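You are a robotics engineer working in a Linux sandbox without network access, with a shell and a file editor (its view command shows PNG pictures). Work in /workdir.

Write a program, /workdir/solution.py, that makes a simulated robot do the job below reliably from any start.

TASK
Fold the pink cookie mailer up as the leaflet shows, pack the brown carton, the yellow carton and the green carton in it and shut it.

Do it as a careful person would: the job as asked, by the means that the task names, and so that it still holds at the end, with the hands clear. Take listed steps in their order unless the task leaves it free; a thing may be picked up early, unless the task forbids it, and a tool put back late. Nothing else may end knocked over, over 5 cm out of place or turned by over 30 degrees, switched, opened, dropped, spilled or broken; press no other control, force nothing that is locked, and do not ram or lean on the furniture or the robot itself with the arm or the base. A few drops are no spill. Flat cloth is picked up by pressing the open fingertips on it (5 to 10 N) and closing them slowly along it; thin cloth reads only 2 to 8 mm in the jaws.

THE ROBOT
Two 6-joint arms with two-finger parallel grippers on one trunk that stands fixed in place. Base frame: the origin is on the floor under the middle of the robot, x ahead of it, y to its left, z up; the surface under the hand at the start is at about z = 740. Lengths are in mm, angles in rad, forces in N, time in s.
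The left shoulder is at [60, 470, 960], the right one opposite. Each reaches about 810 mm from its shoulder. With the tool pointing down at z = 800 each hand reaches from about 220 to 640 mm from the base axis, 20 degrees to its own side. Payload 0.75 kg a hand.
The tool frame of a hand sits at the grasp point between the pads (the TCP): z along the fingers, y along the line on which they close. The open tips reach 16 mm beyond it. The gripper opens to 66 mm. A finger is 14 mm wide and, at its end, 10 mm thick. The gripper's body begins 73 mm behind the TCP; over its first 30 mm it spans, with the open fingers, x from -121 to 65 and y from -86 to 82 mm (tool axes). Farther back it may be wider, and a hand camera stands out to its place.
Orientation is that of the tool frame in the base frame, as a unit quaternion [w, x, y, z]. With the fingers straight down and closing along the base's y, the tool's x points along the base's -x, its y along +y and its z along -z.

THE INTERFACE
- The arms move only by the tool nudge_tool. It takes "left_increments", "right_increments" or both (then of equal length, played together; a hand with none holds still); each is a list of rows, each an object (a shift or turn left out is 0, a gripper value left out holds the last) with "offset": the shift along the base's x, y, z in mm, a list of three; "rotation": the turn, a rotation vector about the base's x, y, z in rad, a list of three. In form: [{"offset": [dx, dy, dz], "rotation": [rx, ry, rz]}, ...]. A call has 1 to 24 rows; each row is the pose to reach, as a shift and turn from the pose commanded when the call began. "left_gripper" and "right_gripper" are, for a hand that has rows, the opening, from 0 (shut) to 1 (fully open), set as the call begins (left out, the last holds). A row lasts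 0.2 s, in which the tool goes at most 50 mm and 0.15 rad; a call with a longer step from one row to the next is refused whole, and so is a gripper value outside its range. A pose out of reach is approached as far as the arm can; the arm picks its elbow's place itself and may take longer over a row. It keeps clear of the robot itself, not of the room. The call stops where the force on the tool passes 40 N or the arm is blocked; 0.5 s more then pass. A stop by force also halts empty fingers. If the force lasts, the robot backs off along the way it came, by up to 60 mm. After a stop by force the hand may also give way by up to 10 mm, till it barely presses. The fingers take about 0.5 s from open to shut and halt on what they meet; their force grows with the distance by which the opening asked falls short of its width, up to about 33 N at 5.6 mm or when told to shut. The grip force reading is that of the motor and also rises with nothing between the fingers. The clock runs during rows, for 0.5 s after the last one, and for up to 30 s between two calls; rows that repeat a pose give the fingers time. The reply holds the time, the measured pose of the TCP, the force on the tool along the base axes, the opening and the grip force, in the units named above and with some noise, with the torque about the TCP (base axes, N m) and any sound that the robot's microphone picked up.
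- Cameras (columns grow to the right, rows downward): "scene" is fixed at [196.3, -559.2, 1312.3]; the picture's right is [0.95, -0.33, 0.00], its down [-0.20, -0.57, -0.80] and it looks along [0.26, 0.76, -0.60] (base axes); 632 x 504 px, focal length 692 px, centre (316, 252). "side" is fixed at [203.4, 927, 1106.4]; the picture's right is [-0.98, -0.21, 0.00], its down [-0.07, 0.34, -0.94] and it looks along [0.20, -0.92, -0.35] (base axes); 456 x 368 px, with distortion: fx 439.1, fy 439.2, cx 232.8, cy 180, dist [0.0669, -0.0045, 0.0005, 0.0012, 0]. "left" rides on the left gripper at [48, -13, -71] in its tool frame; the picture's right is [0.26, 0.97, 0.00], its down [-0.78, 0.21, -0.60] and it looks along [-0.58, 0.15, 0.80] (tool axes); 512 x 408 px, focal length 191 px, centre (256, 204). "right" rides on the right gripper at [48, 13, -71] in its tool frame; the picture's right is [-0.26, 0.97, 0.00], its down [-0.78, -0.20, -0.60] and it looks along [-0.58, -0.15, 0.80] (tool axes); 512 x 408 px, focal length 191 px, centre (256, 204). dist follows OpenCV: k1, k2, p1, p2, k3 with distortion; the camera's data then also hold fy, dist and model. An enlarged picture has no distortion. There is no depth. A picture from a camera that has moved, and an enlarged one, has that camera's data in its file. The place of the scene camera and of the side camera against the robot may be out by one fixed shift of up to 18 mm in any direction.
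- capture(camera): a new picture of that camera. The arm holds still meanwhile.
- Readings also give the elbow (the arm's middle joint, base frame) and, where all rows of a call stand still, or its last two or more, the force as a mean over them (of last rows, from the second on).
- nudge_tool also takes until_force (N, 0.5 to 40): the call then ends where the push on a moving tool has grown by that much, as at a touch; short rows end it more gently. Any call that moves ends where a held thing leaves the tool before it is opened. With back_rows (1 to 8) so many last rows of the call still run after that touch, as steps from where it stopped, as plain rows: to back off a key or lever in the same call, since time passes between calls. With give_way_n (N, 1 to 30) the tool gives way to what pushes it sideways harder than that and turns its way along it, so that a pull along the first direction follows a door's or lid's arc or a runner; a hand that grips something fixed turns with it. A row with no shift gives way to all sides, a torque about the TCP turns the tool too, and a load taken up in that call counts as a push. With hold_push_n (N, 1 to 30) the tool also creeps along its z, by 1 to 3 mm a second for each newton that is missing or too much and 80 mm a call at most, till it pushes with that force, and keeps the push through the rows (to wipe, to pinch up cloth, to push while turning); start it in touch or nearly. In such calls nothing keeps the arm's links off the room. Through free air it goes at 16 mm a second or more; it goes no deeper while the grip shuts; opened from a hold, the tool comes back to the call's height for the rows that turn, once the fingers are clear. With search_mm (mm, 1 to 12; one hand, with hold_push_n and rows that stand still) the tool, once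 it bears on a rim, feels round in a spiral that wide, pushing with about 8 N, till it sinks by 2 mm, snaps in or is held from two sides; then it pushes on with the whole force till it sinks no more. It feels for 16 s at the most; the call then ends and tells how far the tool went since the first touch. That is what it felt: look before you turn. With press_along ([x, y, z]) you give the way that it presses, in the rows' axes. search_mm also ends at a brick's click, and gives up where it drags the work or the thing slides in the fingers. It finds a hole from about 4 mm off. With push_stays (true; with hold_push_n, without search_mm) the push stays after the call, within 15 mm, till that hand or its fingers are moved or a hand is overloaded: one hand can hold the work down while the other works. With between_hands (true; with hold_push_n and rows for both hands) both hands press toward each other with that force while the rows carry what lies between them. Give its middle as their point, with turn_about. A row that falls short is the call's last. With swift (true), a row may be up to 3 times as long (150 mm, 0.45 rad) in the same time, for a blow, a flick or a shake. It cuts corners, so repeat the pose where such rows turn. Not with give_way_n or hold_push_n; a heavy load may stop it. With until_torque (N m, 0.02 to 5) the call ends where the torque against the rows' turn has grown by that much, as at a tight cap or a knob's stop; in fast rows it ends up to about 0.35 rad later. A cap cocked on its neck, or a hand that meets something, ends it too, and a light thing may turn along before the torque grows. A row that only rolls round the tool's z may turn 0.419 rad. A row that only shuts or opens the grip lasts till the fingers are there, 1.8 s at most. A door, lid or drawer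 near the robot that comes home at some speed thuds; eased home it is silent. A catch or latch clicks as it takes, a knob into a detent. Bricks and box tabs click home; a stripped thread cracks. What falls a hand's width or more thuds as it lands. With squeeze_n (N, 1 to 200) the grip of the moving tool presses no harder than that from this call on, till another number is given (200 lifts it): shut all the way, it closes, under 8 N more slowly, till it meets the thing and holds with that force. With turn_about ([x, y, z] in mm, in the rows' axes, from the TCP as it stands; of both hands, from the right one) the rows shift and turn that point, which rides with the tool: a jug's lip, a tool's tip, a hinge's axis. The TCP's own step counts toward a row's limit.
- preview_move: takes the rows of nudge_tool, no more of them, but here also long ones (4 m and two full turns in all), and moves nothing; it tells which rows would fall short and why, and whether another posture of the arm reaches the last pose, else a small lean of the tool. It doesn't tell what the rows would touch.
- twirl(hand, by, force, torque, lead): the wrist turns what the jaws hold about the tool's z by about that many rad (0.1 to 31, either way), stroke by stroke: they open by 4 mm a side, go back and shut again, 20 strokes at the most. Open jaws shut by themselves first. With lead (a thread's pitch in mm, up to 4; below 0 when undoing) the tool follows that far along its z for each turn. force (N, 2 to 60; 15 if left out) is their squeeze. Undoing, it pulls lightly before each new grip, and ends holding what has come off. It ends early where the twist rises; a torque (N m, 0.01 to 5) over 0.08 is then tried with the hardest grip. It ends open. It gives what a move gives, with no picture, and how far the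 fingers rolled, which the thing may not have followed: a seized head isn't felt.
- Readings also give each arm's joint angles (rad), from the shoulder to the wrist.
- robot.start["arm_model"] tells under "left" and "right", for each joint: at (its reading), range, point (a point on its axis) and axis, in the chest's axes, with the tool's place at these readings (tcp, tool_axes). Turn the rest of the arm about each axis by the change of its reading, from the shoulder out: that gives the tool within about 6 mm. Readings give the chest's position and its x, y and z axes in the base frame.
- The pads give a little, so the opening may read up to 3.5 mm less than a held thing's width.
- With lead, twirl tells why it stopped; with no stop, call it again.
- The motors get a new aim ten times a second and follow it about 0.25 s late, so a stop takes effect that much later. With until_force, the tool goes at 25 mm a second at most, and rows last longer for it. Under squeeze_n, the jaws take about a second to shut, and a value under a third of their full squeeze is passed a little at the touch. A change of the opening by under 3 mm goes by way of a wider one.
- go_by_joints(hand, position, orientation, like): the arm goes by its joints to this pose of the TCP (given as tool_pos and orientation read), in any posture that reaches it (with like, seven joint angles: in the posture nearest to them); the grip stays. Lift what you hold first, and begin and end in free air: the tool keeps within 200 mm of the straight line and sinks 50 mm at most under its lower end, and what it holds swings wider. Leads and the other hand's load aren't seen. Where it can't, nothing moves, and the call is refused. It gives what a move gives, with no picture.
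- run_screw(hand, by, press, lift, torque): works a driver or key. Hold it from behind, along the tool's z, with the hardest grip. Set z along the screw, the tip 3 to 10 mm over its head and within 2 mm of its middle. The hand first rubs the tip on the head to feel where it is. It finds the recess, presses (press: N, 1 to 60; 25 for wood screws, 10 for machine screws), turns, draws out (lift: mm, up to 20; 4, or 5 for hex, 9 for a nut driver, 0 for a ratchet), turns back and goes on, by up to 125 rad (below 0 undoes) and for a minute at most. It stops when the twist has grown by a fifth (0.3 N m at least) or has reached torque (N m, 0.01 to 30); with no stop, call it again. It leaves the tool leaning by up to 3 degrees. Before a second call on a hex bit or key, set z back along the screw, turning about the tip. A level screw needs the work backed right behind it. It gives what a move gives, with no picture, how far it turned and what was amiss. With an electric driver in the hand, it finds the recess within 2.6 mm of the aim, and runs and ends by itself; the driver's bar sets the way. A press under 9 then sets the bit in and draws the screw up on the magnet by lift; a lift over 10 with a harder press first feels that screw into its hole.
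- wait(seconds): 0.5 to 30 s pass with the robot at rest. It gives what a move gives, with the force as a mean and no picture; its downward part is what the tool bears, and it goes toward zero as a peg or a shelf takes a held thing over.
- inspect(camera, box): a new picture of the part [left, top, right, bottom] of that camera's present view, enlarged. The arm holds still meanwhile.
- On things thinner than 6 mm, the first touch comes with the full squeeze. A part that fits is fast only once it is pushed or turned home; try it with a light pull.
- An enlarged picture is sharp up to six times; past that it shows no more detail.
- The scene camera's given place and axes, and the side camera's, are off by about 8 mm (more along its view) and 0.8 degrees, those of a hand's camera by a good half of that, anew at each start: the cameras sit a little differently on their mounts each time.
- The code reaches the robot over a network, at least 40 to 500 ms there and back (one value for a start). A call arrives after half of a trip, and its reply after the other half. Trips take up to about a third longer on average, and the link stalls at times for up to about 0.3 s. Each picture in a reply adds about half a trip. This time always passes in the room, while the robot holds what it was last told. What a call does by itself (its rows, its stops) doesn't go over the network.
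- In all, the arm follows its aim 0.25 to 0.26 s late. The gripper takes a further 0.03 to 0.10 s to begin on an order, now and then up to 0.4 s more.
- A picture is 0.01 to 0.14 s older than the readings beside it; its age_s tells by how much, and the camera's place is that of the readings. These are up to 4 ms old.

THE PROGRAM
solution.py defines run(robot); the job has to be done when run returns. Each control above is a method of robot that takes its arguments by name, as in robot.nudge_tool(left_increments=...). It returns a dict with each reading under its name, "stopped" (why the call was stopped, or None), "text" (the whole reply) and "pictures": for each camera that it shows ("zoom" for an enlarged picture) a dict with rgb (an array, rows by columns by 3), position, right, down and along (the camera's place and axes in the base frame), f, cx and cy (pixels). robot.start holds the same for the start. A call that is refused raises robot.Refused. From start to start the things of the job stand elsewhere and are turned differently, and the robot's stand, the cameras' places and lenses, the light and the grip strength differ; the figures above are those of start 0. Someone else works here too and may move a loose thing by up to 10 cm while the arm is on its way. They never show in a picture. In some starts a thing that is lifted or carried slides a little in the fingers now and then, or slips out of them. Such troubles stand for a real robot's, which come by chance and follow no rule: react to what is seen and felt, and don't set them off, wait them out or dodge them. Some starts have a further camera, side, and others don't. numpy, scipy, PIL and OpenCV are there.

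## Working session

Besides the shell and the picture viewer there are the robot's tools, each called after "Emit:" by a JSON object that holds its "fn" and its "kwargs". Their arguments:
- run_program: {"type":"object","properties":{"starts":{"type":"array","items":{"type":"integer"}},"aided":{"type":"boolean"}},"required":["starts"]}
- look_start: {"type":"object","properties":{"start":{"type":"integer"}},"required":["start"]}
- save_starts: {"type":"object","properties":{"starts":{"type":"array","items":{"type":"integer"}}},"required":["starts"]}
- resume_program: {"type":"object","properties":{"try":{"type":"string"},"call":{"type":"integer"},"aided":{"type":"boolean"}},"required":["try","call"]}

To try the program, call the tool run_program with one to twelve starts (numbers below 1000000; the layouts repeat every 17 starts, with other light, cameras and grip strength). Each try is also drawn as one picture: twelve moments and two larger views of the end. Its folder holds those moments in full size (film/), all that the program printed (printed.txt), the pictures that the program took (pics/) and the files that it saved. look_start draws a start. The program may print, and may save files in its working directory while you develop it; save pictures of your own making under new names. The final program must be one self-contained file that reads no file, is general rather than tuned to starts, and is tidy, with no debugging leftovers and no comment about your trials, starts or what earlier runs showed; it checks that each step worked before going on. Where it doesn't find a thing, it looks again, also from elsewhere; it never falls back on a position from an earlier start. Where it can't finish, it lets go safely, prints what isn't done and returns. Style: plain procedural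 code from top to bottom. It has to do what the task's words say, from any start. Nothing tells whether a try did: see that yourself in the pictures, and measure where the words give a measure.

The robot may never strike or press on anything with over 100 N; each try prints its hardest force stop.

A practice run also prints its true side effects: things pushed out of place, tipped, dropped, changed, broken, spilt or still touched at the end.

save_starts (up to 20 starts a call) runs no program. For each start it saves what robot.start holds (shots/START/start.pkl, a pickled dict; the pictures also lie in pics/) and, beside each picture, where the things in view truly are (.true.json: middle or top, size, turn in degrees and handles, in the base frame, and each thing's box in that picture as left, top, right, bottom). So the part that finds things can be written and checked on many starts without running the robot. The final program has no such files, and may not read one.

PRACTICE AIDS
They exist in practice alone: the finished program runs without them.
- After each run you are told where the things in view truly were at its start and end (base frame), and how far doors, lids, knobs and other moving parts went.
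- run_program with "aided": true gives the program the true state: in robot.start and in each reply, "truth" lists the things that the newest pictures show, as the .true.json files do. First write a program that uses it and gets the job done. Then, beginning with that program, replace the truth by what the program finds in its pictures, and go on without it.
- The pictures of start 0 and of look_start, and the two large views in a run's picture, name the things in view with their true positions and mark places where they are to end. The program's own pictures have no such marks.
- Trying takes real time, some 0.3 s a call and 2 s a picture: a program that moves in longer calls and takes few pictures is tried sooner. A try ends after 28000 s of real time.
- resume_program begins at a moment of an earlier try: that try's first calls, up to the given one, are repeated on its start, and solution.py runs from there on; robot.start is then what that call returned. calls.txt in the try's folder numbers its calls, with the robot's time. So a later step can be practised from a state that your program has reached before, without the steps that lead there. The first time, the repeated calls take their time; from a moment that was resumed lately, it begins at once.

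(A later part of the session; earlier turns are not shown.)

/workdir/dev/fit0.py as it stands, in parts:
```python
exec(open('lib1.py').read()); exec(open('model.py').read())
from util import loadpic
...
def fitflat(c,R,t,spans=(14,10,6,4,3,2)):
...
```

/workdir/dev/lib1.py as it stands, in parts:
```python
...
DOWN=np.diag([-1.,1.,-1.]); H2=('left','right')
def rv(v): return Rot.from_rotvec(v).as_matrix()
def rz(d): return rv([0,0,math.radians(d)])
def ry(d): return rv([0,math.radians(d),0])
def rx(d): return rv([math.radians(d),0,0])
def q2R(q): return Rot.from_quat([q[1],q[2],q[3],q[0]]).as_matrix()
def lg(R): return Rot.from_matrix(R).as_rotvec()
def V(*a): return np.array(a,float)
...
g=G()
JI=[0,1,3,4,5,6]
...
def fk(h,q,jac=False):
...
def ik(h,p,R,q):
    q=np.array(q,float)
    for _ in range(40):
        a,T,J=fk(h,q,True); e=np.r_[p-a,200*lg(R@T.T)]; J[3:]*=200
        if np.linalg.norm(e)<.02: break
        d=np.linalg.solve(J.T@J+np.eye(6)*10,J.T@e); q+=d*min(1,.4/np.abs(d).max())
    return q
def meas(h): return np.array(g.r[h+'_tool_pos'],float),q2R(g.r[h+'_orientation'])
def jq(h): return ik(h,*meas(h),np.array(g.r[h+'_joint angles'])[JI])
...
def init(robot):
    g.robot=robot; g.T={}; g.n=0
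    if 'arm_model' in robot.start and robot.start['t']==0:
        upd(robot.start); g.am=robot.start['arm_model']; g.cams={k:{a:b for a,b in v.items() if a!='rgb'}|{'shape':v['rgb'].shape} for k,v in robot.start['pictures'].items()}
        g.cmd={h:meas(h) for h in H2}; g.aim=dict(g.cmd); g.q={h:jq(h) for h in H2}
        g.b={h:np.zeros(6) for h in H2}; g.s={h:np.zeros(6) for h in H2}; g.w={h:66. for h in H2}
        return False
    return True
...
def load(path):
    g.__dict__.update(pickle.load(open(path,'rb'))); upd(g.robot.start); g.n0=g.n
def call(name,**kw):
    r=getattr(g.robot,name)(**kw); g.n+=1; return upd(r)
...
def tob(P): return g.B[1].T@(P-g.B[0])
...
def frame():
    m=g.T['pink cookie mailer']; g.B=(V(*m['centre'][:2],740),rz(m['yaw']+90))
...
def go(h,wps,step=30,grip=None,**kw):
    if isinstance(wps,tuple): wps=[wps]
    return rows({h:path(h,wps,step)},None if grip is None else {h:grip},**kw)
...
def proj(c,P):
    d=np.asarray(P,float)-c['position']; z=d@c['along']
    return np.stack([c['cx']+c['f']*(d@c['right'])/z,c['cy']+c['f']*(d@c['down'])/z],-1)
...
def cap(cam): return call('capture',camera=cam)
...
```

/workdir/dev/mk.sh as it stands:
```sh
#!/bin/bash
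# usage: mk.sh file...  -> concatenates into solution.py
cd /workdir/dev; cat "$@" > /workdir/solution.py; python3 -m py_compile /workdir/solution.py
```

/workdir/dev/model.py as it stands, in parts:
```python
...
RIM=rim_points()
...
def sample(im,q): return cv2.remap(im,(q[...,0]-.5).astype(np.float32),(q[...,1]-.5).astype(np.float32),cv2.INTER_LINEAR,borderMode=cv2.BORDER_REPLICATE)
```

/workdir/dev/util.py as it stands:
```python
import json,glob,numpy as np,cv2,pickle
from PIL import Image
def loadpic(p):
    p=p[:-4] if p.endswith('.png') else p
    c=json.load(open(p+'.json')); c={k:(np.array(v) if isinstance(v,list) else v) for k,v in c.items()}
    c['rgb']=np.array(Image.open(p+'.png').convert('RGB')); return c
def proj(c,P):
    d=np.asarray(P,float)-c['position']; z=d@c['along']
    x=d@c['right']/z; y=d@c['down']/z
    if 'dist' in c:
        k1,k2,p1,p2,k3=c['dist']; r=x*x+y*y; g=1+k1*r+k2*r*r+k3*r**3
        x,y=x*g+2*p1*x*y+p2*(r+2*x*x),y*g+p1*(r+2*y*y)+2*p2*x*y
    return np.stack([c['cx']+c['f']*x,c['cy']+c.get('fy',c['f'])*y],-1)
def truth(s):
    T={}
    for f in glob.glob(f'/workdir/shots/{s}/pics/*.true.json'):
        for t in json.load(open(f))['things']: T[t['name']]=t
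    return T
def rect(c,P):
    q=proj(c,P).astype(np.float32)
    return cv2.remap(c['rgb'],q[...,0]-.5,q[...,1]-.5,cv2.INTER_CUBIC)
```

View /workdir/v/a.png

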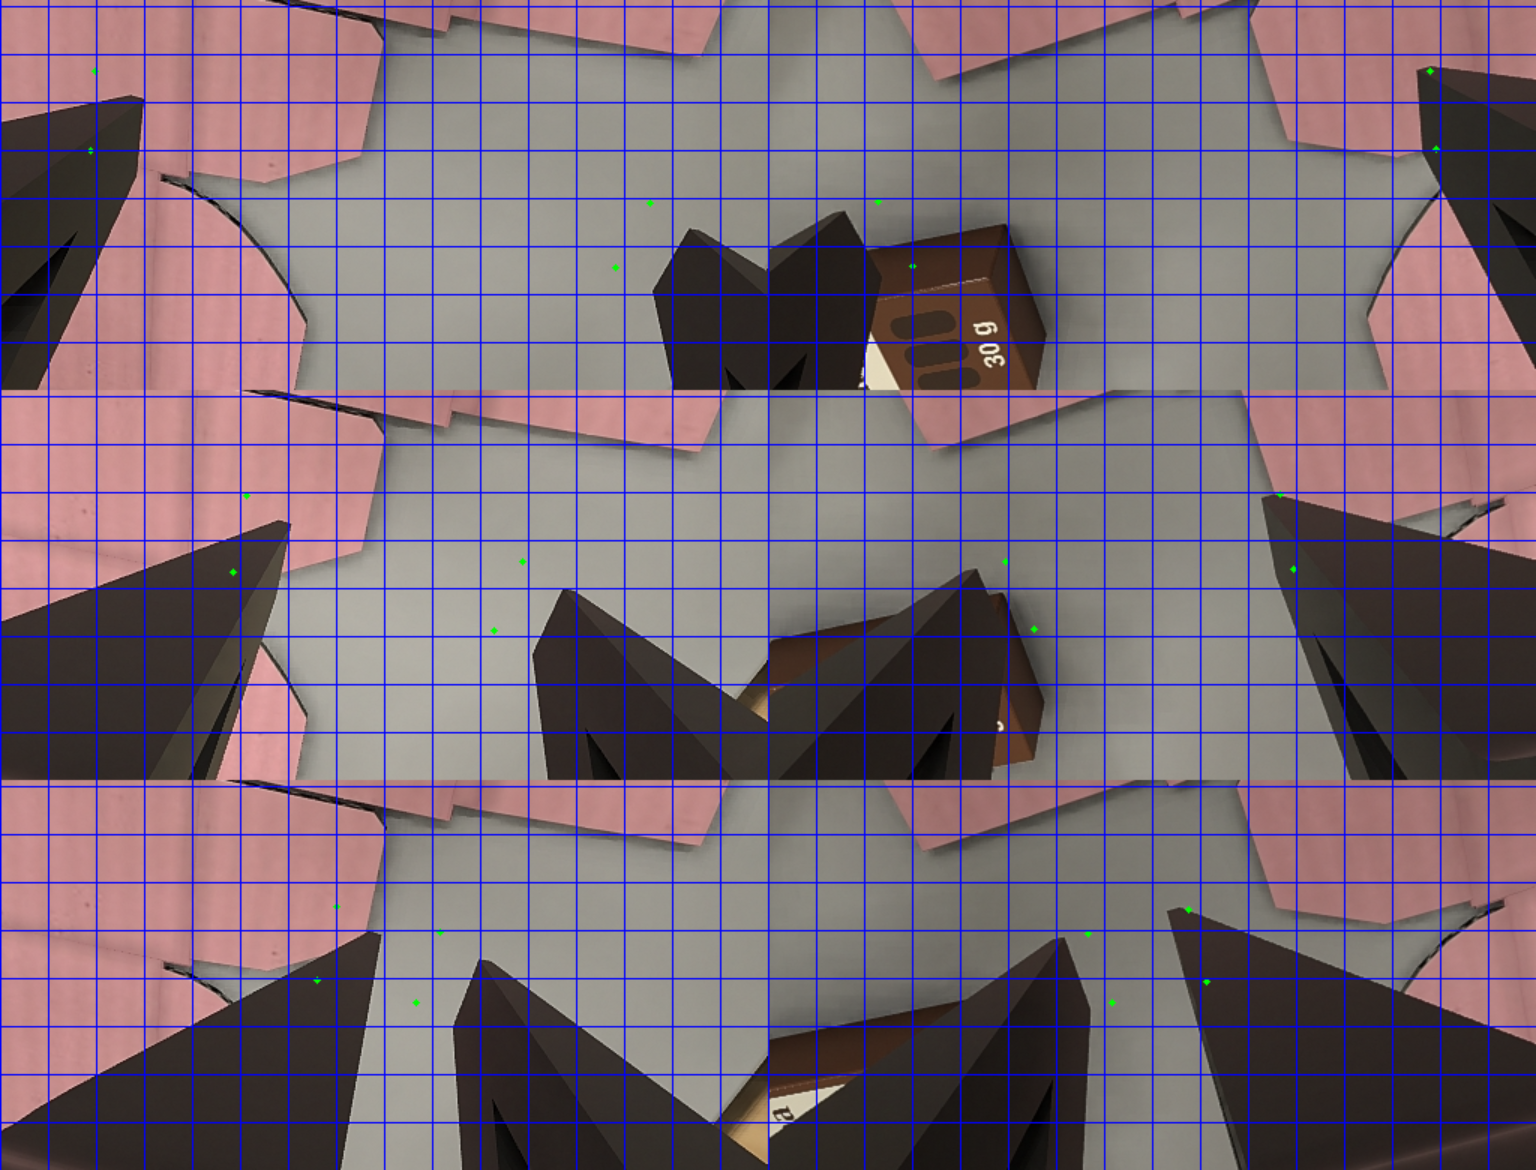

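```bash
cd /workdir/dev; cat > an3.py <<'E'
from fit0 import *
am,log=pickle.load(open('../runs/011_start12/log.pkl','rb')); g.am=am
A={('left',66):[(-1,1,144,99),(-1,-1,137,176),(1,1,690,229),(1,-1,653,291)],('left',33):[(-1,1,291,134),(1,1,564,199),(1,-1,533,265)],('left',12):[(-1,1,381,155),(1,1,480,179),(1,-1,453,247)],
('right',66):[(-1,1,77,211),(-1,-1,113,277),(1,1,649,70),(1,-1,654,150)],('right',33):[(-1,1,208,179),(1,1,494,107),(1,-1,508,185)],('right',12):[(-1,1,296,158),(-1,-1,322,227),(1,1,399,131)]}
# points on the long edges: (side, edge, px, py); edges: 0 near-outer, 1 far-inner, 2 near-inner
Eg={('left',66):[(-1,0,0,122),(-1,1,38,388),(1,0,765,270),(1,1,673,388)],('left',33):[(-1,0,0,232),(-1,1,215,388),(1,0,736,310),(1,1,547,388),(-1,2,150,388)],('left',12):[(-1,0,30,329),(-1,2,341,388),(1,0,714,342),(1,1,457,388)],
('right',66):[(-1,0,2,249),(-1,1,93,388),(1,0,766,79),(1,1,766,368)],('right',33):[(-1,0,2,330),(-1,1,225,388),(1,0,766,169),(1,1,584,388)],('right',12):[(-1,0,2,340),(-1,1,312,388),(1,0,766,265),(1,2,472,388)]}
def res(x):
    out=[]
    for e in log:
        if e['tag'][0]!='fing': continue
        c=e['pic']; h=e['h']; p=V(*e['r'][h+'_tool_pos']); R=q2R(e['r'][h+'_orientation']); w=e['r'][h+'_grip_width']
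        o=x[:3] if h=='left' else x[3:6]; a,d,th,sx,sx2,si,so=x[6:13]
        f=lambda P:proj(c,p+R@(P+o))
        for s,k,px,py in A[h,e['tag'][1]]: out+=list(f(V(k*a,s*(w/2+d),15))-V(px/1.5,py/1.5+60))
        for s,k,px,py in Eg[h,e['tag'][1]]:
            P0=[V(a,s*(w/2+d+th),15),V(-a,s*(w/2+d),15),V(a,s*(w/2+d),15)][k]; D=[V(sx,s*so,-1),V(-sx2,s*si,-1),V(sx,s*si,-1)][k]
            q0,q1=f(P0),f(P0+D*20); t=(q1-q0)/np.linalg.norm(q1-q0); v=V(px/1.5,py/1.5+60)-q0; out.append(t[0]*v[1]-t[1]*v[0])
    return np.array(out)
r=least_squares(res,[0]*6+[5,0,1.5,.3,.3,.15,.45]); np.set_printoptions(precision=3); print(r.x,np.std(r.fun)); np.set_printoptions(precision=1)
o=r.x[:3]
for e in log:
    if e['tag'][0]!='touch': continue
    c=e['pic']; h='left'; p=V(*e['r'][h+'_tool_pos']); R=q2R(e['r'][h+'_orientation']); w=e['r'][h+'_grip_width']
    B=e['B']; Rb,t,k,err=fitflat(c,B[1],B[0],(25,20,14,10,6,4,3,2))
    Rt=Rb.T@R; tp=Rb.T@(p+R@(V(0,w/2,15)+o)-t)
    print(e['tag'][1],k,round(err,2),'read',B[1].T@(p+R@V(0,w/2,15)-B[0]),'true tip',tp,'up in tool',np.round(Rt[2]*100),'roterr',np.degrees(lg(B[1]@Rb.T)),'F',e['r']['left_contact_force'],w)
E
python3 an3.py
```

```text
[-1.608  5.628 -1.364  2.254 -1.945 -3.968  4.907 -0.079  1.273  0.204  0.398  0.105  0.452] 2.5595843997215835
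x8 33 0.11 read [ 39.1 246.9   2.4] true tip [ 39.3 247.7   1.1] up in tool [ -4. -19. -98.] roterr [-2.6 -2.8 -2.2] F [2.0, -1.5, 3.4] 65.8
x20 47 0.45 read [ 37.9 245.7   3.5] true tip [ 18.7 251.5  24.3] up in tool [-34. -16. -92.] roterr [ 13.7 -17.5   6.6] F [0.0, 1.3, 5.1] 65.9
x32 101 0.12 read [ 38.  247.6   5.7] true tip [ 43.7 257.1   4.8] up in tool [ -9. -53. -84.] roterr [ 1.  -5.6 -0.2] F [-6.2, 3.5, 16.5] 65.5
x45 133 0.1 read [ 40.  245.3   8.9] true tip [ 47.9 256.5   6.6] up in tool [-10. -70. -71.] roterr [ 1.8 -6.5  1. ] F [-6.2, 2.8, 9.4] 65.3
cx0 94 0.12 read [ 37.6 247.2   0.9] true tip [ 32.8 246.   -0.2] up in tool [  -3.   -5. -100.] roterr [-2.6 -2.  -2.4] F [2.3, -0.4, 1.3] 0.2
cx-20 110 0.12 read [ 37.6 249.5   3.3] true tip [ 38.9 256.6   2.7] up in tool [ -7. -35. -93.] roterr [ 0.1 -4.5 -1. ] F [-0.5, 0.6, 3.4] 0.2
cx-35 156 0.11 read [ 39.1 246.4   6.8] true tip [ 41.8 257.2   4.3] up in tool [-10. -56. -82.] roterr [ 1.5 -5.6  0. ] F [-9.4, 2.4, 16.2] 0.2
cy-25 106 0.1 read [ 31.9 245.8   6.2] true tip [ 17.1 250.6   1. ] up in tool [-37.   2. -93.] roterr [ 0.1  1.8 -2.4] F [4.1, -2.6, 4.8] 0.2
cy25 46 0.72 read [ 39.3 248.4   5.2] true tip [ 17.7 188.6  -4.1] up in tool [-82.   9. -57.] roterr [ 15.2 -78.8  -7.6] F [1.2, -0.4, 5.5] 0.2
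```

```bash
cd /workdir; cat > dev/e.py <<'E'
def shot(h,tag,log,box=None):
    r=cap(h) if box is None else call('inspect',camera=h,box=box)
    c=list(r['pictures'].values())[0]
    log.append(dict(tag=tag,h=h,pic=c,r={k:v for k,v in g.r.items() if k not in('pictures','truth')},B=g.B,s=g.s[h].copy()))
CAM={'left':(V(48,-13,-71),V(-.58,.15,.8)),'right':(V(48,13,-71),V(-.58,-.15,.8))}
def main(robot):
    init(robot); frame(); log=[]; rng=np.random.default_rng(int(g.B[0][0]))
    for h,s in (('left',1),('right',-1)):
        o='right' if h=='left' else 'left'
        go(o,(V(330,-s*400+(60 if s<0 else 0),1010),DOWN)); go(h,(V(330,s*100+30,960),DOWN))
        for k in range(36):
            while True:
                R=rx(-s*rng.uniform(-25,55))@ry(rng.uniform(-45,25))@rz(rng.uniform(-100,100))@DOWN
                p=g.B[0]+V(rng.uniform(-80,100),s*rng.uniform(-80,220),rng.uniform(100,160))
                q=ik(h,p,R,g.q[h]); pp,RR=fk(h,q); rg=np.array(g.am[h]['range'])[JI]
                if np.linalg.norm(pp-p)>.1 or (q<rg[:,0]+.15).any() or (q>rg[:,1]-.15).any() or q[2]<.4 or q[4]<.3: continue
                if np.linalg.norm(lg(R@g.aim[h][1].T))>1.0: continue
                pts=[p+R@V(x,y,z) for x,y,z in [(-125,0,-110),(-125,0,-150),(65,0,-70),(0,90,-73),(0,-90,-73),(0,0,-220),(0,33,15),(0,-33,15)]]
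                if any(a[2]<800 or (a[0]<230 and a[2]<890) or a[0]>590 for a in pts): continue
                c=p+R@CAM[h][0]; d=R@V(-.3,s*.08,.95); hit=tob(c+d*(740-c[2])/d[2])
                if not(-80<hit[0]<200 and abs(hit[1])<170): continue
                break
            go(h,(p,R),step=40); shot(h,('cal',k),log)
        shot(h,('fing',66),log,[170,120,345,260])
        go(h,(V(330,s*100+30,960),DOWN))
    pickle.dump((g.am,log),open('log.pkl','wb'))
E
dev/mk.sh lib1.py e.py
```

```text
(no output)
```

Emit:
{"fn": "run_program", "kwargs": {"starts": [12,5,14], "aided": true}}

```text
start 12: the program ran to its end; ended at 215 s after 152 calls; force stops 0; side effects: none; picture: runs/012_start12/film.png
truly, at the start (base frame, mm): pink cookie mailer middle [359.0, 110.0, 741.0], turned -81.0 degrees; brown carton middle [499.0, -126.0, 754.0], turned -180.0 degrees; pink cookie mailer inside top [363.0, 111.0, 743.0], turned -81.0 degrees; yellow carton middle [381.0, -163.0, 754.0], turned 39.0 degrees; green carton middle [273.0, -218.0, 754.0], turned 24.0 degrees; orange star disc middle [368.0, -436.0, 760.0], turned -90.0 degrees; blue clover disc middle [448.0, -436.0, 760.0], turned -90.0 degrees; pink cookie mailer right inner wall middle [386.0, -74.0, 741.0], turned to -0.0 degrees (shut 90.0, open 0.0); wooden disc rest middle [368.0, -436.0, 749.0], turned -90.0 degrees; yellow flower disc middle [288.0, -436.0, 760.0], turned -90.0 degrees; pink cookie mailer right wall top middle [382.0, -43.0, 741.0], turned to -0.0 degrees (shut 90.0, open 0.0); pink cookie mailer front wall middle [279.0, 99.0, 741.0], turned to 0.0 degrees (shut 90.0, open 0.0); red press knob middle [543.0, -436.0, 754.0], turned -90.0 degrees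; pink cookie mailer left front ear middle [264.0, 210.0, 741.0], turned to -0.0 degrees (shut 90.0, open 0.0); pink cookie mailer right outer wall middle [377.0, -11.0, 741.0], turned to -0.0 degrees (shut 90.0, open 0.0); pink cookie mailer right front ear middle [297.0, -12.0, 741.0], turned to -0.0 degrees (shut 90.0, open 0.0)
truly, at the end (base frame, mm): pink cookie mailer middle [359.0, 110.0, 741.0], turned -81.0 degrees; brown carton middle [499.0, -126.0, 754.0], turned -180.0 degrees; pink cookie mailer inside top [363.0, 111.0, 743.0], turned -81.0 degrees; yellow carton middle [381.0, -163.0, 754.0], turned 39.0 degrees; green carton middle [273.0, -218.0, 754.0], turned 24.0 degrees; pink cookie mailer right inner wall middle [386.0, -74.0, 741.0], turned to -0.0 degrees (shut 90.0, open 0.0); pink cookie mailer right wall top middle [382.0, -43.0, 741.0], turned to -0.0 degrees (shut 90.0, open 0.0); pink cookie mailer right front ear middle [297.0, -12.0, 741.0], turned to -0.0 degrees (shut 90.0, open 0.0); pink cookie mailer right outer wall middle [377.0, -11.0, 741.0], turned to -0.0 degrees (shut 90.0, open 0.0); pink cookie mailer right back ear middle [454.0, 11.0, 741.0], turned to 0.0 degrees (shut 90.0, open 0.0); pink cookie mailer front wall middle [279.0, 99.0, 741.0], turned to 0.0 degrees (shut 90.0, open 0.0); folded green t-shirt middle [371.0, 610.0, 771.0], turned -89.0 degrees; folded green t-shirt middle [363.0, 602.0, 750.0], turned -91.0 degrees; pink cookie mailer back wall middle [438.0, 122.0, 741.0], turned to -0.0 degrees (shut 90.0, open 0.0); pink cookie mailer right lid wing middle [532.0, 32.0, 741.0], turned to 0.0 degrees (shut 90.0, open 0.0); pink cookie mailer left inner wall middle [331.0, 295.0, 741.0], turned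 to -0.0 degrees (shut 90.0, open 0.0)
truly, parts that move: pink cookie mailer right inner wall turns from 90 (shut) to 0 (open) degrees: -0 at the start, -0 to -0 on the way, -0 at the end; pink cookie mailer right wall top turns from 90 (shut) to 0 (open) degrees: -0 at the start, -0 to -0 on the way, -0 at the end; pink cookie mailer front wall turns from 90 (shut) to 0 (open) degrees: 0 at the start, 0 to 0 on the way, 0 at the end; pink cookie mailer left front ear turns from 90 (shut) to 0 (open) degrees: -0 at the start, -0 to -0 on the way, -0 at the end; pink cookie mailer right outer wall turns from 90 (shut) to 0 (open) degrees: -0 at the start, -0 to -0 on the way, -0 at the end; pink cookie mailer right front ear turns from 90 (shut) to 0 (open) degrees: -0 at the start, -0 to -0 on the way, -0 at the end; pink cookie mailer left outer wall turns from 90 (shut) to 0 (open) degrees: -0 at the start, -0 to -0 on the way, -0 at the end; pink cookie mailer back wall turns from 90 (shut) to 0 (open) degrees: -0 at the start, -0 to -0 on the way, -0 at the end

start 5: the program ran to its end; ended at 195 s after 152 calls; force stops 0; side effects: none; picture: runs/012_start5/film.png
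truly, at the start (base frame, mm): pink cookie mailer middle [363.0, 147.0, 741.0], turned -102.0 degrees; brown carton middle [431.0, -146.0, 754.0], turned -90.0 degrees; pink cookie mailer inside top [367.0, 147.0, 743.0], turned -102.0 degrees; yellow carton middle [532.0, -99.0, 754.0], turned -154.0 degrees; green carton middle [478.0, -259.0, 754.0], turned -8.0 degrees; pink cookie mailer right outer wall middle [337.0, 28.0, 741.0], turned to -0.0 degrees (shut 90.0, open 0.0); pink cookie mailer front wall middle [285.0, 165.0, 741.0], turned to 0.0 degrees (shut 90.0, open 0.0); pink cookie mailer right front ear middle [262.0, 55.0, 741.0], turned to -0.0 degrees (shut 90.0, open 0.0); pink cookie mailer back wall middle [442.0, 130.0, 741.0], turned to -0.0 degrees (shut 90.0, open 0.0); pink cookie mailer right wall top middle [330.0, -4.0, 741.0], turned to -0.0 degrees (shut 90.0, open 0.0); pink cookie mailer right back ear middle [416.0, 21.0, 741.0], turned to 0.0 degrees (shut 90.0, open 0.0); pink cookie mailer right inner wall middle [323.0, -35.0, 741.0], turned to -0.0 degrees (shut 90.0, open 0.0); pink cookie mailer left outer wall middle [389.0, 267.0, 741.0], turned to -0.0 degrees (shut 90.0, open 0.0); pink cookie mailer left front ear middle [310.0, 274.0, 741.0], turned to -0.0 degrees (shut 90.0, open 0.0); pink cookie mailer lid middle [519.0, 113.0, 741.0], turned to -0.0 degrees (shut 90.0, open 0.0); pink cookie mailer right lid wing middle [497.0, 12.0, 741.0], turned to 0.0 degrees (shut 90.0, open 0.0)
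truly, at the end (base frame, mm): pink cookie mailer middle [363.0, 147.0, 741.0], turned -102.0 degrees; brown carton middle [431.0, -146.0, 754.0], turned -90.0 degrees; pink cookie mailer inside top [367.0, 147.0, 743.0], turned -102.0 degrees; yellow carton middle [532.0, -99.0, 754.0], turned -154.0 degrees; green carton middle [478.0, -259.0, 754.0], turned -8.0 degrees; pink cookie mailer right inner wall middle [323.0, -35.0, 741.0], turned to -0.0 degrees (shut 90.0, open 0.0); pink cookie mailer right wall top middle [330.0, -4.0, 741.0], turned to -0.0 degrees (shut 90.0, open 0.0); pink cookie mailer right outer wall middle [337.0, 28.0, 741.0], turned to -0.0 degrees (shut 90.0, open 0.0); pink cookie mailer right back ear middle [416.0, 21.0, 741.0], turned to 0.0 degrees (shut 90.0, open 0.0); pink cookie mailer right front ear middle [262.0, 55.0, 741.0], turned to -0.0 degrees (shut 90.0, open 0.0); pink cookie mailer right lid wing middle [497.0, 12.0, 741.0], turned to 0.0 degrees (shut 90.0, open 0.0); folded green t-shirt middle [321.0, 610.0, 771.0], turned -89.0 degrees; folded green t-shirt middle [313.0, 602.0, 750.0], turned -91.0 degrees; pink cookie mailer back wall middle [442.0, 130.0, 741.0], turned to -0.0 degrees (shut 90.0, open 0.0); pink cookie mailer left inner wall middle [403.0, 329.0, 741.0], turned to -0.0 degrees (shut 90.0, open 0.0); pink cookie mailer front wall middle [285.0, 165.0, 741.0], turned to 0.0 degrees (shut 90.0, open 0.0)
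truly, parts that move: pink cookie mailer right outer wall turns from 90 (shut) to 0 (open) degrees: -0 at the start, -0 to -0 on the way, -0 at the end; pink cookie mailer front wall turns from 90 (shut) to 0 (open) degrees: 0 at the start, 0 to 0 on the way, 0 at the end; pink cookie mailer right front ear turns from 90 (shut) to 0 (open) degrees: -0 at the start, -0 to -0 on the way, -0 at the end; pink cookie mailer back wall turns from 90 (shut) to 0 (open) degrees: -0 at the start, -0 to -0 on the way, -0 at the end; pink cookie mailer right wall top turns from 90 (shut) to 0 (open) degrees: -0 at the start, -0 to -0 on the way, -0 at the end; pink cookie mailer right back ear turns from 90 (shut) to 0 (open) degrees: 0 at the start, 0 to 0 on the way, 0 at the end; pink cookie mailer right inner wall turns from 90 (shut) to 0 (open) degrees: -0 at the start, -0 to -0 on the way, -0 at the end; pink cookie mailer left outer wall turns from 90 (shut) to 0 (open) degrees: -0 at the start, -0 to -0 on the way, -0 at the end

start 14: the program ran to its end; ended at 170 s after 152 calls; force stops 0; side effects: none; picture: runs/012_start14/film.png
truly, at the start (base frame, mm): pink cookie mailer middle [331.0, 133.0, 741.0], turned -111.0 degrees; brown carton middle [431.0, -188.0, 754.0], turned -133.0 degrees; pink cookie mailer inside top [335.0, 131.0, 743.0], turned -111.0 degrees; yellow carton middle [548.0, -126.0, 754.0], turned -36.0 degrees; green carton middle [317.0, -140.0, 754.0], turned 71.0 degrees; pink cookie mailer left outer wall middle [374.0, 247.0, 741.0], turned to -0.0 degrees (shut 90.0, open 0.0); pink cookie mailer left back ear middle [445.0, 210.0, 741.0], turned to 0.0 degrees (shut 90.0, open 0.0); pink cookie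 mailer back wall middle [406.0, 104.0, 741.0], turned to -0.0 degrees (shut 90.0, open 0.0); pink cookie mailer left wall top middle [386.0, 278.0, 741.0], turned to -0.0 degrees (shut 90.0, open 0.0); pink cookie mailer left front ear middle [297.0, 266.0, 741.0], turned to -0.0 degrees (shut 90.0, open 0.0); pink cookie mailer front wall middle [256.0, 161.0, 741.0], turned to 0.0 degrees (shut 90.0, open 0.0); pink cookie mailer left inner wall middle [397.0, 307.0, 741.0], turned to -0.0 degrees (shut 90.0, open 0.0); pink cookie mailer left lid wing middle [517.0, 173.0, 741.0], turned to 0.0 degrees (shut 90.0, open 0.0); pink cookie mailer lid middle [480.0, 76.0, 741.0], turned to -0.0 degrees (shut 90.0, open 0.0); pink cookie mailer right back ear middle [365.0, 0.0, 741.0], turned to 0.0 degrees (shut 90.0, open 0.0); pink cookie mailer right outer wall middle [287.0, 18.0, 741.0], turned to -0.0 degrees (shut 90.0, open 0.0)
truly, at the end (base frame, mm): pink cookie mailer middle [331.0, 133.0, 741.0], turned -111.0 degrees; brown carton middle [431.0, -188.0, 754.0], turned -133.0 degrees; pink cookie mailer inside top [335.0, 131.0, 743.0], turned -111.0 degrees; yellow carton middle [548.0, -126.0, 754.0], turned -36.0 degrees; green carton middle [317.0, -140.0, 754.0], turned 71.0 degrees; pink cookie mailer right inner wall middle [265.0, -41.0, 741.0], turned to -0.0 degrees (shut 90.0, open 0.0); pink cookie mailer right back ear middle [365.0, 0.0, 741.0], turned to 0.0 degrees (shut 90.0, open 0.0); pink cookie mailer right wall top middle [276.0, -12.0, 741.0], turned to -0.0 degrees (shut 90.0, open 0.0); pink cookie mailer right outer wall middle [287.0, 18.0, 741.0], turned to -0.0 degrees (shut 90.0, open 0.0); pink cookie mailer right lid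 wing middle [444.0, -20.0, 741.0], turned to 0.0 degrees (shut 90.0, open 0.0); pink cookie mailer right front ear middle [217.0, 56.0, 741.0], turned to -0.0 degrees (shut 90.0, open 0.0); pink cookie mailer back wall middle [406.0, 104.0, 741.0], turned to -0.0 degrees (shut 90.0, open 0.0); pink cookie mailer lid middle [480.0, 76.0, 741.0], turned to -0.0 degrees (shut 90.0, open 0.0); pink cookie mailer left inner wall middle [397.0, 307.0, 741.0], turned to -0.0 degrees (shut 90.0, open 0.0); pink cookie mailer front wall middle [256.0, 161.0, 741.0], turned to 0.0 degrees (shut 90.0, open 0.0); pink cookie mailer tuck flap middle [550.0, 50.0, 741.0], turned to -0.0 degrees (shut 90.0, open 0.0)
truly, parts that move: pink cookie mailer left outer wall turns from 90 (shut) to 0 (open) degrees: -0 at the start, -0 to -0 on the way, -0 at the end; pink cookie mailer left back ear turns from 90 (shut) to 0 (open) degrees: 0 at the start, 0 to 0 on the way, 0 at the end; pink cookie mailer back wall turns from 90 (shut) to 0 (open) degrees: -0 at the start, -0 to -0 on the way, -0 at the end; pink cookie mailer left wall top turns from 90 (shut) to 0 (open) degrees: -0 at the start, -0 to -0 on the way, -0 at the end; pink cookie mailer left front ear turns from 90 (shut) to 0 (open) degrees: -0 at the start, -0 to -0 on the way, -0 at the end; pink cookie mailer front wall turns from 90 (shut) to 0 (open) degrees: 0 at the start, 0 to 0 on the way, 0 at the end; pink cookie mailer left inner wall turns from 90 (shut) to 0 (open) degrees: -0 at the start, -0 to -0 on the way, -0 at the end; pink cookie mailer left lid wing turns from 90 (shut) to 0 (open) degrees: 0 at the start, 0 to 0 on the way, 0 at the end
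```

```bash
cd /workdir/dev; cat > vis1.py <<'E'
from scipy.optimize import least_squares
def cam_axes(c): return np.array([c['right'],c['down'],c['along']])
def pinkness(rgb):
    f=cv2.GaussianBlur(rgb.astype(np.float32),(0,0),.7); return (f[...,0]+f[...,2]-2*f[...,1])/(f.sum(2)+150)
def edge_hits(img,q,n,span,half=1.5):
    """strongest fall of img along n near each q: offset, strength, value before"""
    k=int(round(half*4)); s=np.arange(-span-half,span+half+.01,.25)
    m=sample(img,q[:,None]+n[:,None]*s[None,:,None]); d=m[:,:-2*k]-m[:,2*k:]
    j=d.argmax(1); i=np.arange(len(j))
    w=np.clip(d-.7*d[i,j][:,None],0,None)*(abs(np.arange(d.shape[1])-j[:,None])<8)
    return (w*s[k:-k]).sum(1)/(w.sum(1)+1e-9),d[i,j],m[i,j]
def in_view(c,X,q,m=3):
    H,W=c['rgb'].shape[:2]
    return ((X-c['position'])@c['along']>20)&(q[...,0]>m)&(q[...,0]<W-m)&(q[...,1]>m)&(q[...,1]<H-m)
def image_normals(c,X,T,N):
    q=proj(c,X); t=proj(c,X+T*.5)-q; n=np.stack([t[:,1],-t[:,0]],1)
    n*=np.sign((n*(proj(c,X+N*.5)-q)).sum(1))[:,None]
    return q,n/(np.linalg.norm(n,axis=1)[:,None]+1e-9)
def finger_offset(c,p,R,w):
    """where the fingertips truly are in the camera's view: shift in tool axes"""
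    Y=-cv2.GaussianBlur(c['rgb'].astype(np.float32).mean(2),(0,0),.7); X=[];T=[];N=[]
    for s in (1,-1):
        a=V(4.9,s*(w/2+1.2),15); b=V(4.9,s*w/2,15); d=V(-4.9,s*w/2,15)
        for P0,P1 in ((a+V(*FS[:2],-1)*[1,s,1]*11,a),(b,d),(d,d+V(*FS[2:],-1)*[1,s,1]*16)):
            t=(P1-P0)/np.linalg.norm(P1-P0)
            for k in np.linspace(.08,.92,10): X.append(P0+(P1-P0)*k); T.append(t); N.append(X[-1]-V(0,s*(w/2+3.5),6))
    X,T,N=(np.array(v)@R.T for v in (X,T,N)); X+=p; z=c['f']/190
    def score(o):
        q,n=image_normals(c,X+R@o,T,N); return np.minimum(sample(Y,(q-2.2*z*n)[None])-sample(Y,(q+2.2*z*n)[None]),40).mean()
    side=R.T@np.array([c['right'],c['down'],c['along']]).T
    o=max((side@V(a,b,d) for a in np.arange(-10,10.1,1.25) for b in np.arange(-10,10.1,1.25) for d in (-6,0,6)),key=score)
    for span in (3,1.5,1):
        q,n=image_normals(c,X+R@o,T,N); off,st,_=edge_hits(Y,q,n,span*z); ok=(st>12)&in_view(c,X,q); tgt=q+n*off[:,None]
        r=least_squares(lambda x:((proj(c,X+R@x)-tgt)*n).sum(1)[ok]/z,o,loss='cauchy',f_scale=.3); o=r.x
    return o,(abs(r.fun)<.5).sum()/len(X),np.median(abs(r.fun))
FS=[.204,.452,-.398,.105]
PT=np.array([r[1] for r in RIM if not r[3]]); NR=np.array([r[2] for r in RIM if not r[3]]); TG=np.cross(NR,[0,0,1])
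def fit_flat(c,R,t,coarse=9):
    M=pinkness(c['rgb']); Y=c['rgb'].astype(np.float32).mean(2); C=c['position']
    dark=Y<.45*np.median(Y[M>.06]) if (M>.06).any() else Y<60
    dark=cv2.dilate(cv2.morphologyEx(dark.astype(np.uint8),cv2.MORPH_OPEN,np.ones((9,9))),np.ones((5,5))).astype(np.float32)
    starts=[(R,t)]
    if coarse:
        S=cv2.GaussianBlur(np.where(dark>0,0,np.where((M>.035),1.,-1.)).astype(np.float32),(0,0),2)
        Xi=(PT-NR*6)[::2]@R.T+t; Xo=(PT+NR*8)[::2]@R.T+t; ks=np.arange(-coarse,coarse+.1,1.5); A=cam_axes(c); piv=C+60*c['along']
        W=np.radians([(a,b,d) for a in ks for b in ks for d in ks[::2]])@A; Q=Rot.from_rotvec(W).as_matrix()
        def val(X):
            X=np.einsum('kij,nj->kni',Q,X-C)+C; q=proj(c,X); return sample(S,q)*in_view(c,X,q)
        a,b=val(Xi),val(Xo); sc=(np.minimum(a,-b)).sum(1); starts=[]
        for k in np.argsort(-sc)[:3]: starts.append((Q[k]@R,Q[k]@(t-C)+C))
    best=None
    for R,t in starts:
        for sp in (10,7,5,3,2,1.5):
            X=PT@R.T+t; q,n=image_normals(c,X,TG@R.T,NR@R.T); off,st,before=edge_hits(M,q,n,sp); tgt=q+n*off[:,None]
            ok=in_view(c,X,q)&(st>.025)&(before>.04)&(sample(dark,tgt[None])[0]<.5)
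            if ok.sum()<20: break
            cen=X[ok].mean(0); Xk=X[ok]-cen
            r=least_squares(lambda x:np.r_[((proj(c,Xk@rv(x[3:]/200).T+cen+x[:3])-tgt[ok])*n[ok]).sum(1),x*.02],np.zeros(6),loss='cauchy',f_scale=max(.4,sp/5))
            Qk=rv(r.x[3:]/200); R=Qk@R; t=Qk@(t-cen)+cen+r.x[:3]
        else:
            good=(abs(r.fun[:-6])<.6).sum()
            if best is None or good>best[2]:
                J=r.jac[:-6]; best=(R,t,good,ok.sum(),J,cen)
    return best
E
cat > an4.py <<'E'
exec(open('lib1.py').read()); exec(open('model.py').read()); exec(open('vis1.py').read())
out={}
for s in (12,5,14):
    am,log=pickle.load(open(f'../runs/012_start{s}/log.pkl','rb')); g.am=am; out[s]=(am,[],{})
    for e in log:
        c=e['pic']; h=e['h']; p=V(*e['r'][h+'_tool_pos']); R=q2R(e['r'][h+'_orientation']); w=e['r'][h+'_grip_width']
        if e['tag'][0]=='fing' or e['tag'][1] in (3,9,20): 
            o=finger_offset(c,p,R,w); print(s,h,e['tag'],o); out[s][2][h]=o[0]
            if e['tag'][0]=='fing': continue
        b=fit_flat(c,e['B'][1],e['B'][0])
        if b: out[s][1].append(dict(h=h,r=e['r'],B=e['B'],fit=b,s=e['s'],cam=(c['position'],cam_axes(c))))
    print(s,[(d['fit'][2],d['fit'][3]) for d in out[s][1]].__repr__().replace('np.int64',''). replace('(','').replace(')','').replace(', ',' '))
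pickle.dump(out,open('cal.pkl','wb'))
E
time python3 an4.py
```

```text
12 left ('cal', 3) (array([-1.8,  5.5, -0.6]), np.float64(1.0), np.float64(0.06822777884623121))
12 left ('cal', 9) (array([-1.9,  4.6, -0.7]), np.float64(0.8333333333333334), np.float64(0.09954327706769152))
12 left ('cal', 20) (array([-2.1,  6.6, -2.1]), np.float64(1.0), np.float64(0.08816664204264246))
12 left ('fing', 66) (array([-0.7,  7.1, -2.6]), np.float64(0.9666666666666667), np.float64(0.09456700882947185))
12 right ('cal', 3) (array([ 3.2, -2.6, -4.4]), np.float64(0.8), np.float64(0.22349607996943113))
12 right ('cal', 9) (array([ 0.9, -1.7, -4. ]), np.float64(0.8166666666666667), np.float64(0.1921247390437022))
12 right ('cal', 20) (array([ 3.1, -0.9, -4.1]), np.float64(0.95), np.float64(0.13966194169069018))
12 right ('fing', 66) (array([ 2.8, -2. , -3.8]), np.float64(0.6666666666666666), np.float64(0.13305065207900355))
12 [145 150 125 127 178 201 137 142 148 150 166 178 170 173 155 156 231 247 169 180 168 182 160 165 172 177 165 170 224 236 148 162 92 94 152 156 158 185 134 142 160 165 175 181 92 95 160 169 106 112 145 151 141 143 113 117 191 204 149 170 125 127 138 141 153 156 138 144 179 200 233 238 180 190 155 172 107 116 81 82 190 206 79 83 148 157 126 134 167 171 126 136 144 146 133 144 242 245 150 157 248 255 198 218 237 248 136 138 170 188 188 210 194 200 130 133 163 206 213 227 259 271 136 145 104 106 219 233 130 133 182 190 172 191 148 152 157 165 199 215 177 194 232 240]
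5 left ('cal', 3) (array([1.1, 2.3, 6.7]), np.float64(1.0), np.float64(0.11420882201174115))
5 left ('cal', 9) (array([1.6, 1.4, 6.4]), np.float64(1.0), np.float64(0.1668652850634338))
5 left ('cal', 20) (array([0.9, 1.8, 5.6]), np.float64(1.0), np.float64(0.09344547173639624))
5 left ('fing', 66) (array([1.6, 2.8, 6.8]), np.float64(1.0), np.float64(0.13720145461445693))
5 right ('cal', 3) (array([ 1.6, -1.5, -2.2]), np.float64(0.95), np.float64(0.10781182302199407))
5 right ('cal', 9) (array([ 1.1, -1.9, -2.1]), np.float64(1.0), np.float64(0.0813851015576855))
5 right ('cal', 20) (array([ 2.4, -0.9, -2.4]), np.float64(0.9166666666666666), np.float64(0.10853359261139323))
5 right ('fing', 66) (array([ 2.6, -2.6, -2.6]), np.float64(0.9166666666666666), np.float64(0.11392757044944139))
5 [219 223 91 95 109 114 122 125 208 232 164 169 162 176 173 180 105 111 140 164 127 137 139 154 158 162 107 110 143 154 130 134 215 218 113 115 166 174 140 155 173 184 199 208 137 140 132 138 202 212 166 179 205 220 227 236 132 142 161 167 129 131 159 161 143 160 160 168 202 215 116 118 125 128 149 160 126 137 168 177 112 115 179 195 124 128 112 115 203 209 202 210 146 151 147 170 197 208 168 174 144 148 183 194 158 170 185 200 158 161 160 169 117 135 140 148 131 135 192 205 218 233 104 118 118 119 123 138 124 126 87 92 172 179 215 239 134 144 150 153 112 116 98 103]
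14 left ('cal', 3) (array([ 5.6, -0.9,  3.2]), np.float64(0.75), np.float64(0.16431029150966434))
14 left ('cal', 9) (array([ 6. , -1.8,  3. ]), np.float64(0.8333333333333334), np.float64(0.21668304578198394))
14 left ('cal', 20) (array([ 6.8, -1.6,  4.2]), np.float64(0.8333333333333334), np.float64(0.21556089656027616))
14 left ('fing', 66) (array([ 6.3, -1.4,  3.8]), np.float64(0.8166666666666667), np.float64(0.19935373361004355))
14 right ('cal', 3) (array([2.1, 4.8, 8.6]), np.float64(1.0), np.float64(0.12311146363462433))
14 right ('cal', 9) (array([1.3, 5.3, 8.4]), np.float64(1.0), np.float64(0.11327019923344356))
14 right ('cal', 20) (array([2.4, 4.2, 8.7]), np.float64(1.0), np.float64(0.09367257647716686))
14 right ('fing', 66) (array([ 1.2,  5.6, 10. ]), np.float64(0.9333333333333333), np.float64(0.11308815347861753))
14 [155 170 139 152 105 106 152 163 195 210 164 174 121 125 207 228 198 214 163 173 131 138 198 207 213 220 199 212 157 166 197 211 139 139 162 170 137 137 97 99 126 133 152 159 125 126 149 160 156 170 148 164 107 114 135 141 181 187 159 178 207 220 134 134 150 159 157 161 159 161 171 185 161 168 119 121 202 214 173 191 168 179 187 198 233 248 182 190 200 218 212 226 166 175 198 208 119 121 100 103 125 131 160 173 133 145 157 162 199 206 146 150 143 158 173 185 68 70 205 214 227 235 161 172 210 229 180 184 130 132 99 103 146 150 115 115 166 170 182 194 211 218 173 190]
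real	1m10.433s
user	1m8.285s
sys	0m2.243s
```

```bash
cd /workdir/dev; cat > an5.py <<'E'
exec(open('lib1.py').read()); exec(open('model.py').read()); exec(open('vis1.py').read())
out=pickle.load(open('cal.pkl','rb'))
def chain(h,q):
    m=g.am[h]; R=np.eye(3); t=V(0,0,960); ax=[];pt=[]
    for j,a in zip(JI,q):
        w=np.array(m['axis'][j]); w=w/np.linalg.norm(w); o=np.array(m['point'][j])
        ax.append(R@w); pt.append(R@o+t); Q=rv(w*(a-m['at'][j])); t=t+R@(o-Q@o); R=R@Q
    U,_,W=np.linalg.svd(np.array(m['tool_axes']).T)
    return R@np.array(m['tcp'])+t,R@U@W,np.array(ax),np.array(pt)
def grav(h,q):
    p,R,ax,pt=chain(h,q)
    ms=[(1,.8,(pt[1]+pt[2])/2),(2,.35,(pt[2]+pt[3])/2),(3,.4,(pt[3]+pt[4])/2),(4,.12,pt[5]),(5,.55,p+R@V(-12,0,-115))]
    return np.array([sum(ax[j]@np.cross(c-pt[j],V(0,0,-9.81e-3*m)) for k,m,c in ms if k>=j) for j in range(6)])
if __name__=='__main__':
  for s,(am,D,fo) in out.items():
    g.am=am
    for h in H2:
        d=[e for e in D if e['h']==h]; Mt=[];Mr=[];Y=[];A=[]
        for e in d:
            g.r=e['r']; p,R=meas(h); C,Ax=e['cam']; Mt.append(R.T@(C-p)); Mr.append(Ax@R)
            Rb,t=e['fit'][:2]; B=e['B']; Q=B[1]@Rb.T; Ct=B[0]+Q@(C-t)
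            q=jq(h); _,_,ax,pt=chain(h,q); J=np.array([np.r_[np.cross(w,C-o),w*100] for w,o in zip(ax,pt)]).T
            Y.append(np.r_[Ct-C,lg(Q)*100]); tau=grav(h,q)
            mt=np.vstack([R,0*R]); mr=np.vstack([0*R,R*100])
            bz=np.r_[np.cross([0,0,1],C-B[0]),0,0,100][:,None]; bt=np.vstack([np.eye(3),np.zeros((3,3))])
            A.append(dict(off=J,mt=mt*100,mr=mr,g=J*tau,sg=J*np.tanh(tau/.02),dir=J*e['s'],b=np.hstack([bt*100,bz]),sin=J*np.sin(q),cos=J*np.cos(q)))
        Y=np.concatenate(Y); print(s,h,'mount',np.mean(Mt,0),np.std(Mt,0),'raw',Y.reshape(-1,6).std(0),Y.reshape(-1,6).mean(0))
        for keys in (['off','mt','mr','b'],['off','mt','mr','b','g'],['off','mt','mr','b','sg'],['off','mt','mr','b','g','sg'],['off','mt','mr','b','g','sg','dir']):
            X=np.vstack([np.hstack([a[k] for k in keys]) for a in A]); x=np.linalg.solve(X.T@X+np.eye(X.shape[1])*300,X.T@Y); r=(Y-X@x).reshape(-1,6)
            print('   ',keys[4:],r.std(0))
        i=0
        for k in keys: n=A[0][k].shape[1]; print('        ',k,x[i:i+n]*1000); i+=n
E
python3 an5.py
```

```text
12 left mount [ 47.3 -12.7 -71.2] [0.4 0.8 0.5] raw [4.1 3.3 3.4 3.9 5.6 3.5] [-3.8 -1.1  1.5 -4.9 -4.6 -3.7]
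    [] [1.1 0.8 0.6 0.5 0.3 0.2]
    ['g'] [1.  0.9 0.6 0.5 0.3 0.2]
    ['sg'] [1.  0.8 0.6 0.5 0.3 0.2]
    ['g', 'sg'] [1.  0.8 0.6 0.5 0.3 0.2]
    ['g', 'sg', 'dir'] [1.  0.8 0.6 0.5 0.3 0.2]
         off [-11.3   0.4  -6.1  68.9 -42.5 -73.5]
         mt [ 50.  -17.6  27.6]
         mr [ 3.2 -6.8 65.6]
         b [-46.9  53.7  -1.7  19.5]
         g [ 0.  -0.7  5.1 -1.3 25.5  0.8]
         sg [ 0.   0.4 -6.1  2.9 -3.6  1.9]
         dir [ 0.3  0.5  0.1  0.2  0.6 -0.9]
12 right mount [ 48.   13.  -71.8] [0.6 0.5 0.4] raw [3.1 3.2 3.  2.6 2.3 1.7] [11.5  0.8 -0.4  2.9  8.7 -8.8]
    [] [1.1 0.9 0.6 0.3 0.3 0.3]
    ['g'] [1.1 0.9 0.5 0.3 0.3 0.3]
    ['sg'] [1.1 0.9 0.6 0.3 0.3 0.3]
    ['g', 'sg'] [1.1 0.9 0.5 0.3 0.3 0.3]
    ['g', 'sg', 'dir'] [1.1 0.8 0.5 0.3 0.3 0.3]
         off [-13.8   4.2  -4.1  26.1  18.3  61.4]
         mt [-17.9  31.8  45.6]
         mr [-7.3 12.2 50.8]
         b [ 7.5  5.4 -3.3 14. ]
         g [ 0.  -1.4  3.3  1.4  0.1  8.6]
         sg [ 0.   4.2 -4.1  0.3 -2.  -2. ]
         dir [ 0.1  0.2 -0.  -0.5 -0.5 -0. ]
5 left mount [ 48.3 -13.3 -70.9] [0.7 0.5 0.4] raw [3.3 2.1 2.1 2.2 2.6 0.9] [-3.5 -4.4  3.9  0.1  0.5  7.4]
    [] [0.9 1.  0.6 0.3 0.3 0.2]
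    ['g'] [0.9 0.9 0.6 0.4 0.3 0.2]
    ['sg'] [0.9 0.9 0.6 0.3 0.3 0.2]
    ['g', 'sg'] [0.9 0.9 0.6 0.4 0.3 0.2]
    ['g', 'sg', 'dir'] [0.9 0.9 0.6 0.4 0.3 0.2]
         off [ 2.2  3.6 -5.6 -5.4  2.6 48. ]
         mt [ 15.2 -48.4 -39.3]
         mr [ -1.9  -9.5 -33. ]
         b [ -7.5   5.5 -10.5   5.4]
         g [  0.   -1.1   3.1 -12.1   3.8  -5.5]
         sg [ 0.   3.6 -5.6  0.3 -1.7  0.7]
         dir [ 0.1  0.  -0.4 -0.6 -1.7 -0.2]
5 right mount [ 47.9  13.3 -71.6] [0.7 0.5 0.5] raw [1.5 1.2 1.6 0.5 0.7 0.7] [-1.   1.8 -4.4  1.1  0.2  0. ]
    [] [0.8 0.7 1.1 0.3 0.4 0.3]
    ['g'] [0.8 0.7 1.  0.3 0.3 0.3]
    ['sg'] [0.8 0.7 1.1 0.3 0.3 0.3]
    ['g', 'sg'] [0.8 0.7 1.  0.3 0.3 0.3]
    ['g', 'sg', 'dir'] [0.8 0.7 1.  0.3 0.3 0.3]
         off [  0.8  -0.6   8.2   8.  -18.5   5.3]
         mt [ 9.5 17.6 30.6]
         mr [ 3.2  1.7 -2.2]
         b [ -9.  -19.5  -6.    4.4]
         g [ 0.   0.4 -4.1 -3.6  2.3 12.4]
         sg [ 0.  -0.6  8.2  0.8  0.6 -2. ]
         dir [-0.4 -0.5 -1.3 -0.7 -0.3  1.3]
14 left mount [ 47.7 -13.2 -70.7] [0.4 0.5 0.3] raw [4.1 2.6 2.1 3.7 4.7 1.8] [ 4.1 -1.   4.8 -1.9  7.2 12.9]
    [] [0.9 1.  0.6 0.2 0.3 0.3]
    ['g'] [0.9 0.9 0.6 0.2 0.3 0.3]
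    ['sg'] [1.  1.  0.6 0.2 0.3 0.3]
    ['g', 'sg'] [0.9 0.9 0.6 0.2 0.3 0.3]
    ['g', 'sg', 'dir'] [0.9 0.9 0.6 0.2 0.3 0.3]
         off [-10.5  -0.3  -1.    6.2  18.8  83.4]
         mt [-44.8  -8.3 -16.5]
         mr [  8.1  -7.5 -75.5]
         b [ 17.8 -13.    5.4 -14.4]
         g [  0.   -0.6   3.6   3.8 -13.9  -1.9]
         sg [ 0.  -0.3 -1.  -1.2  1.6 -2.3]
         dir [-0.8 -0.6 -0.9 -1.5 -1.  -1.7]
14 right mount [ 48.3  13.3 -71.4] [0.4 0.4 0.3] raw [3.1 3.  2.5 0.7 0.6 0.4] [-1.7 -3.5  2.7 -1.4 -1.4  0.6]
    [] [1.1 1.2 0.9 0.4 0.5 0.3]
    ['g'] [1.  1.1 0.9 0.4 0.5 0.3]
    ['sg'] [1.1 1.1 0.9 0.4 0.5 0.3]
    ['g', 'sg'] [1.  1.1 0.9 0.4 0.5 0.3]
    ['g', 'sg', 'dir'] [1.  1.  0.9 0.4 0.5 0.3]
         off [  6.7   5.8 -18.5 -17.6  -9.5  -1.6]
         mt [  4.4 -45.5 -79.5]
         mr [ 2.9  7.8 -0.6]
         b [ 5.2 17.6 -3.4 -9.9]
         g [ 0.  -1.6 14.2  3.8  0.7  7.9]
         sg [  0.    5.8 -18.5  -1.7  -0.6  -4.1]
         dir [ 0.4  0.2  0.1 -0.6 -0.1 -2.8]
```

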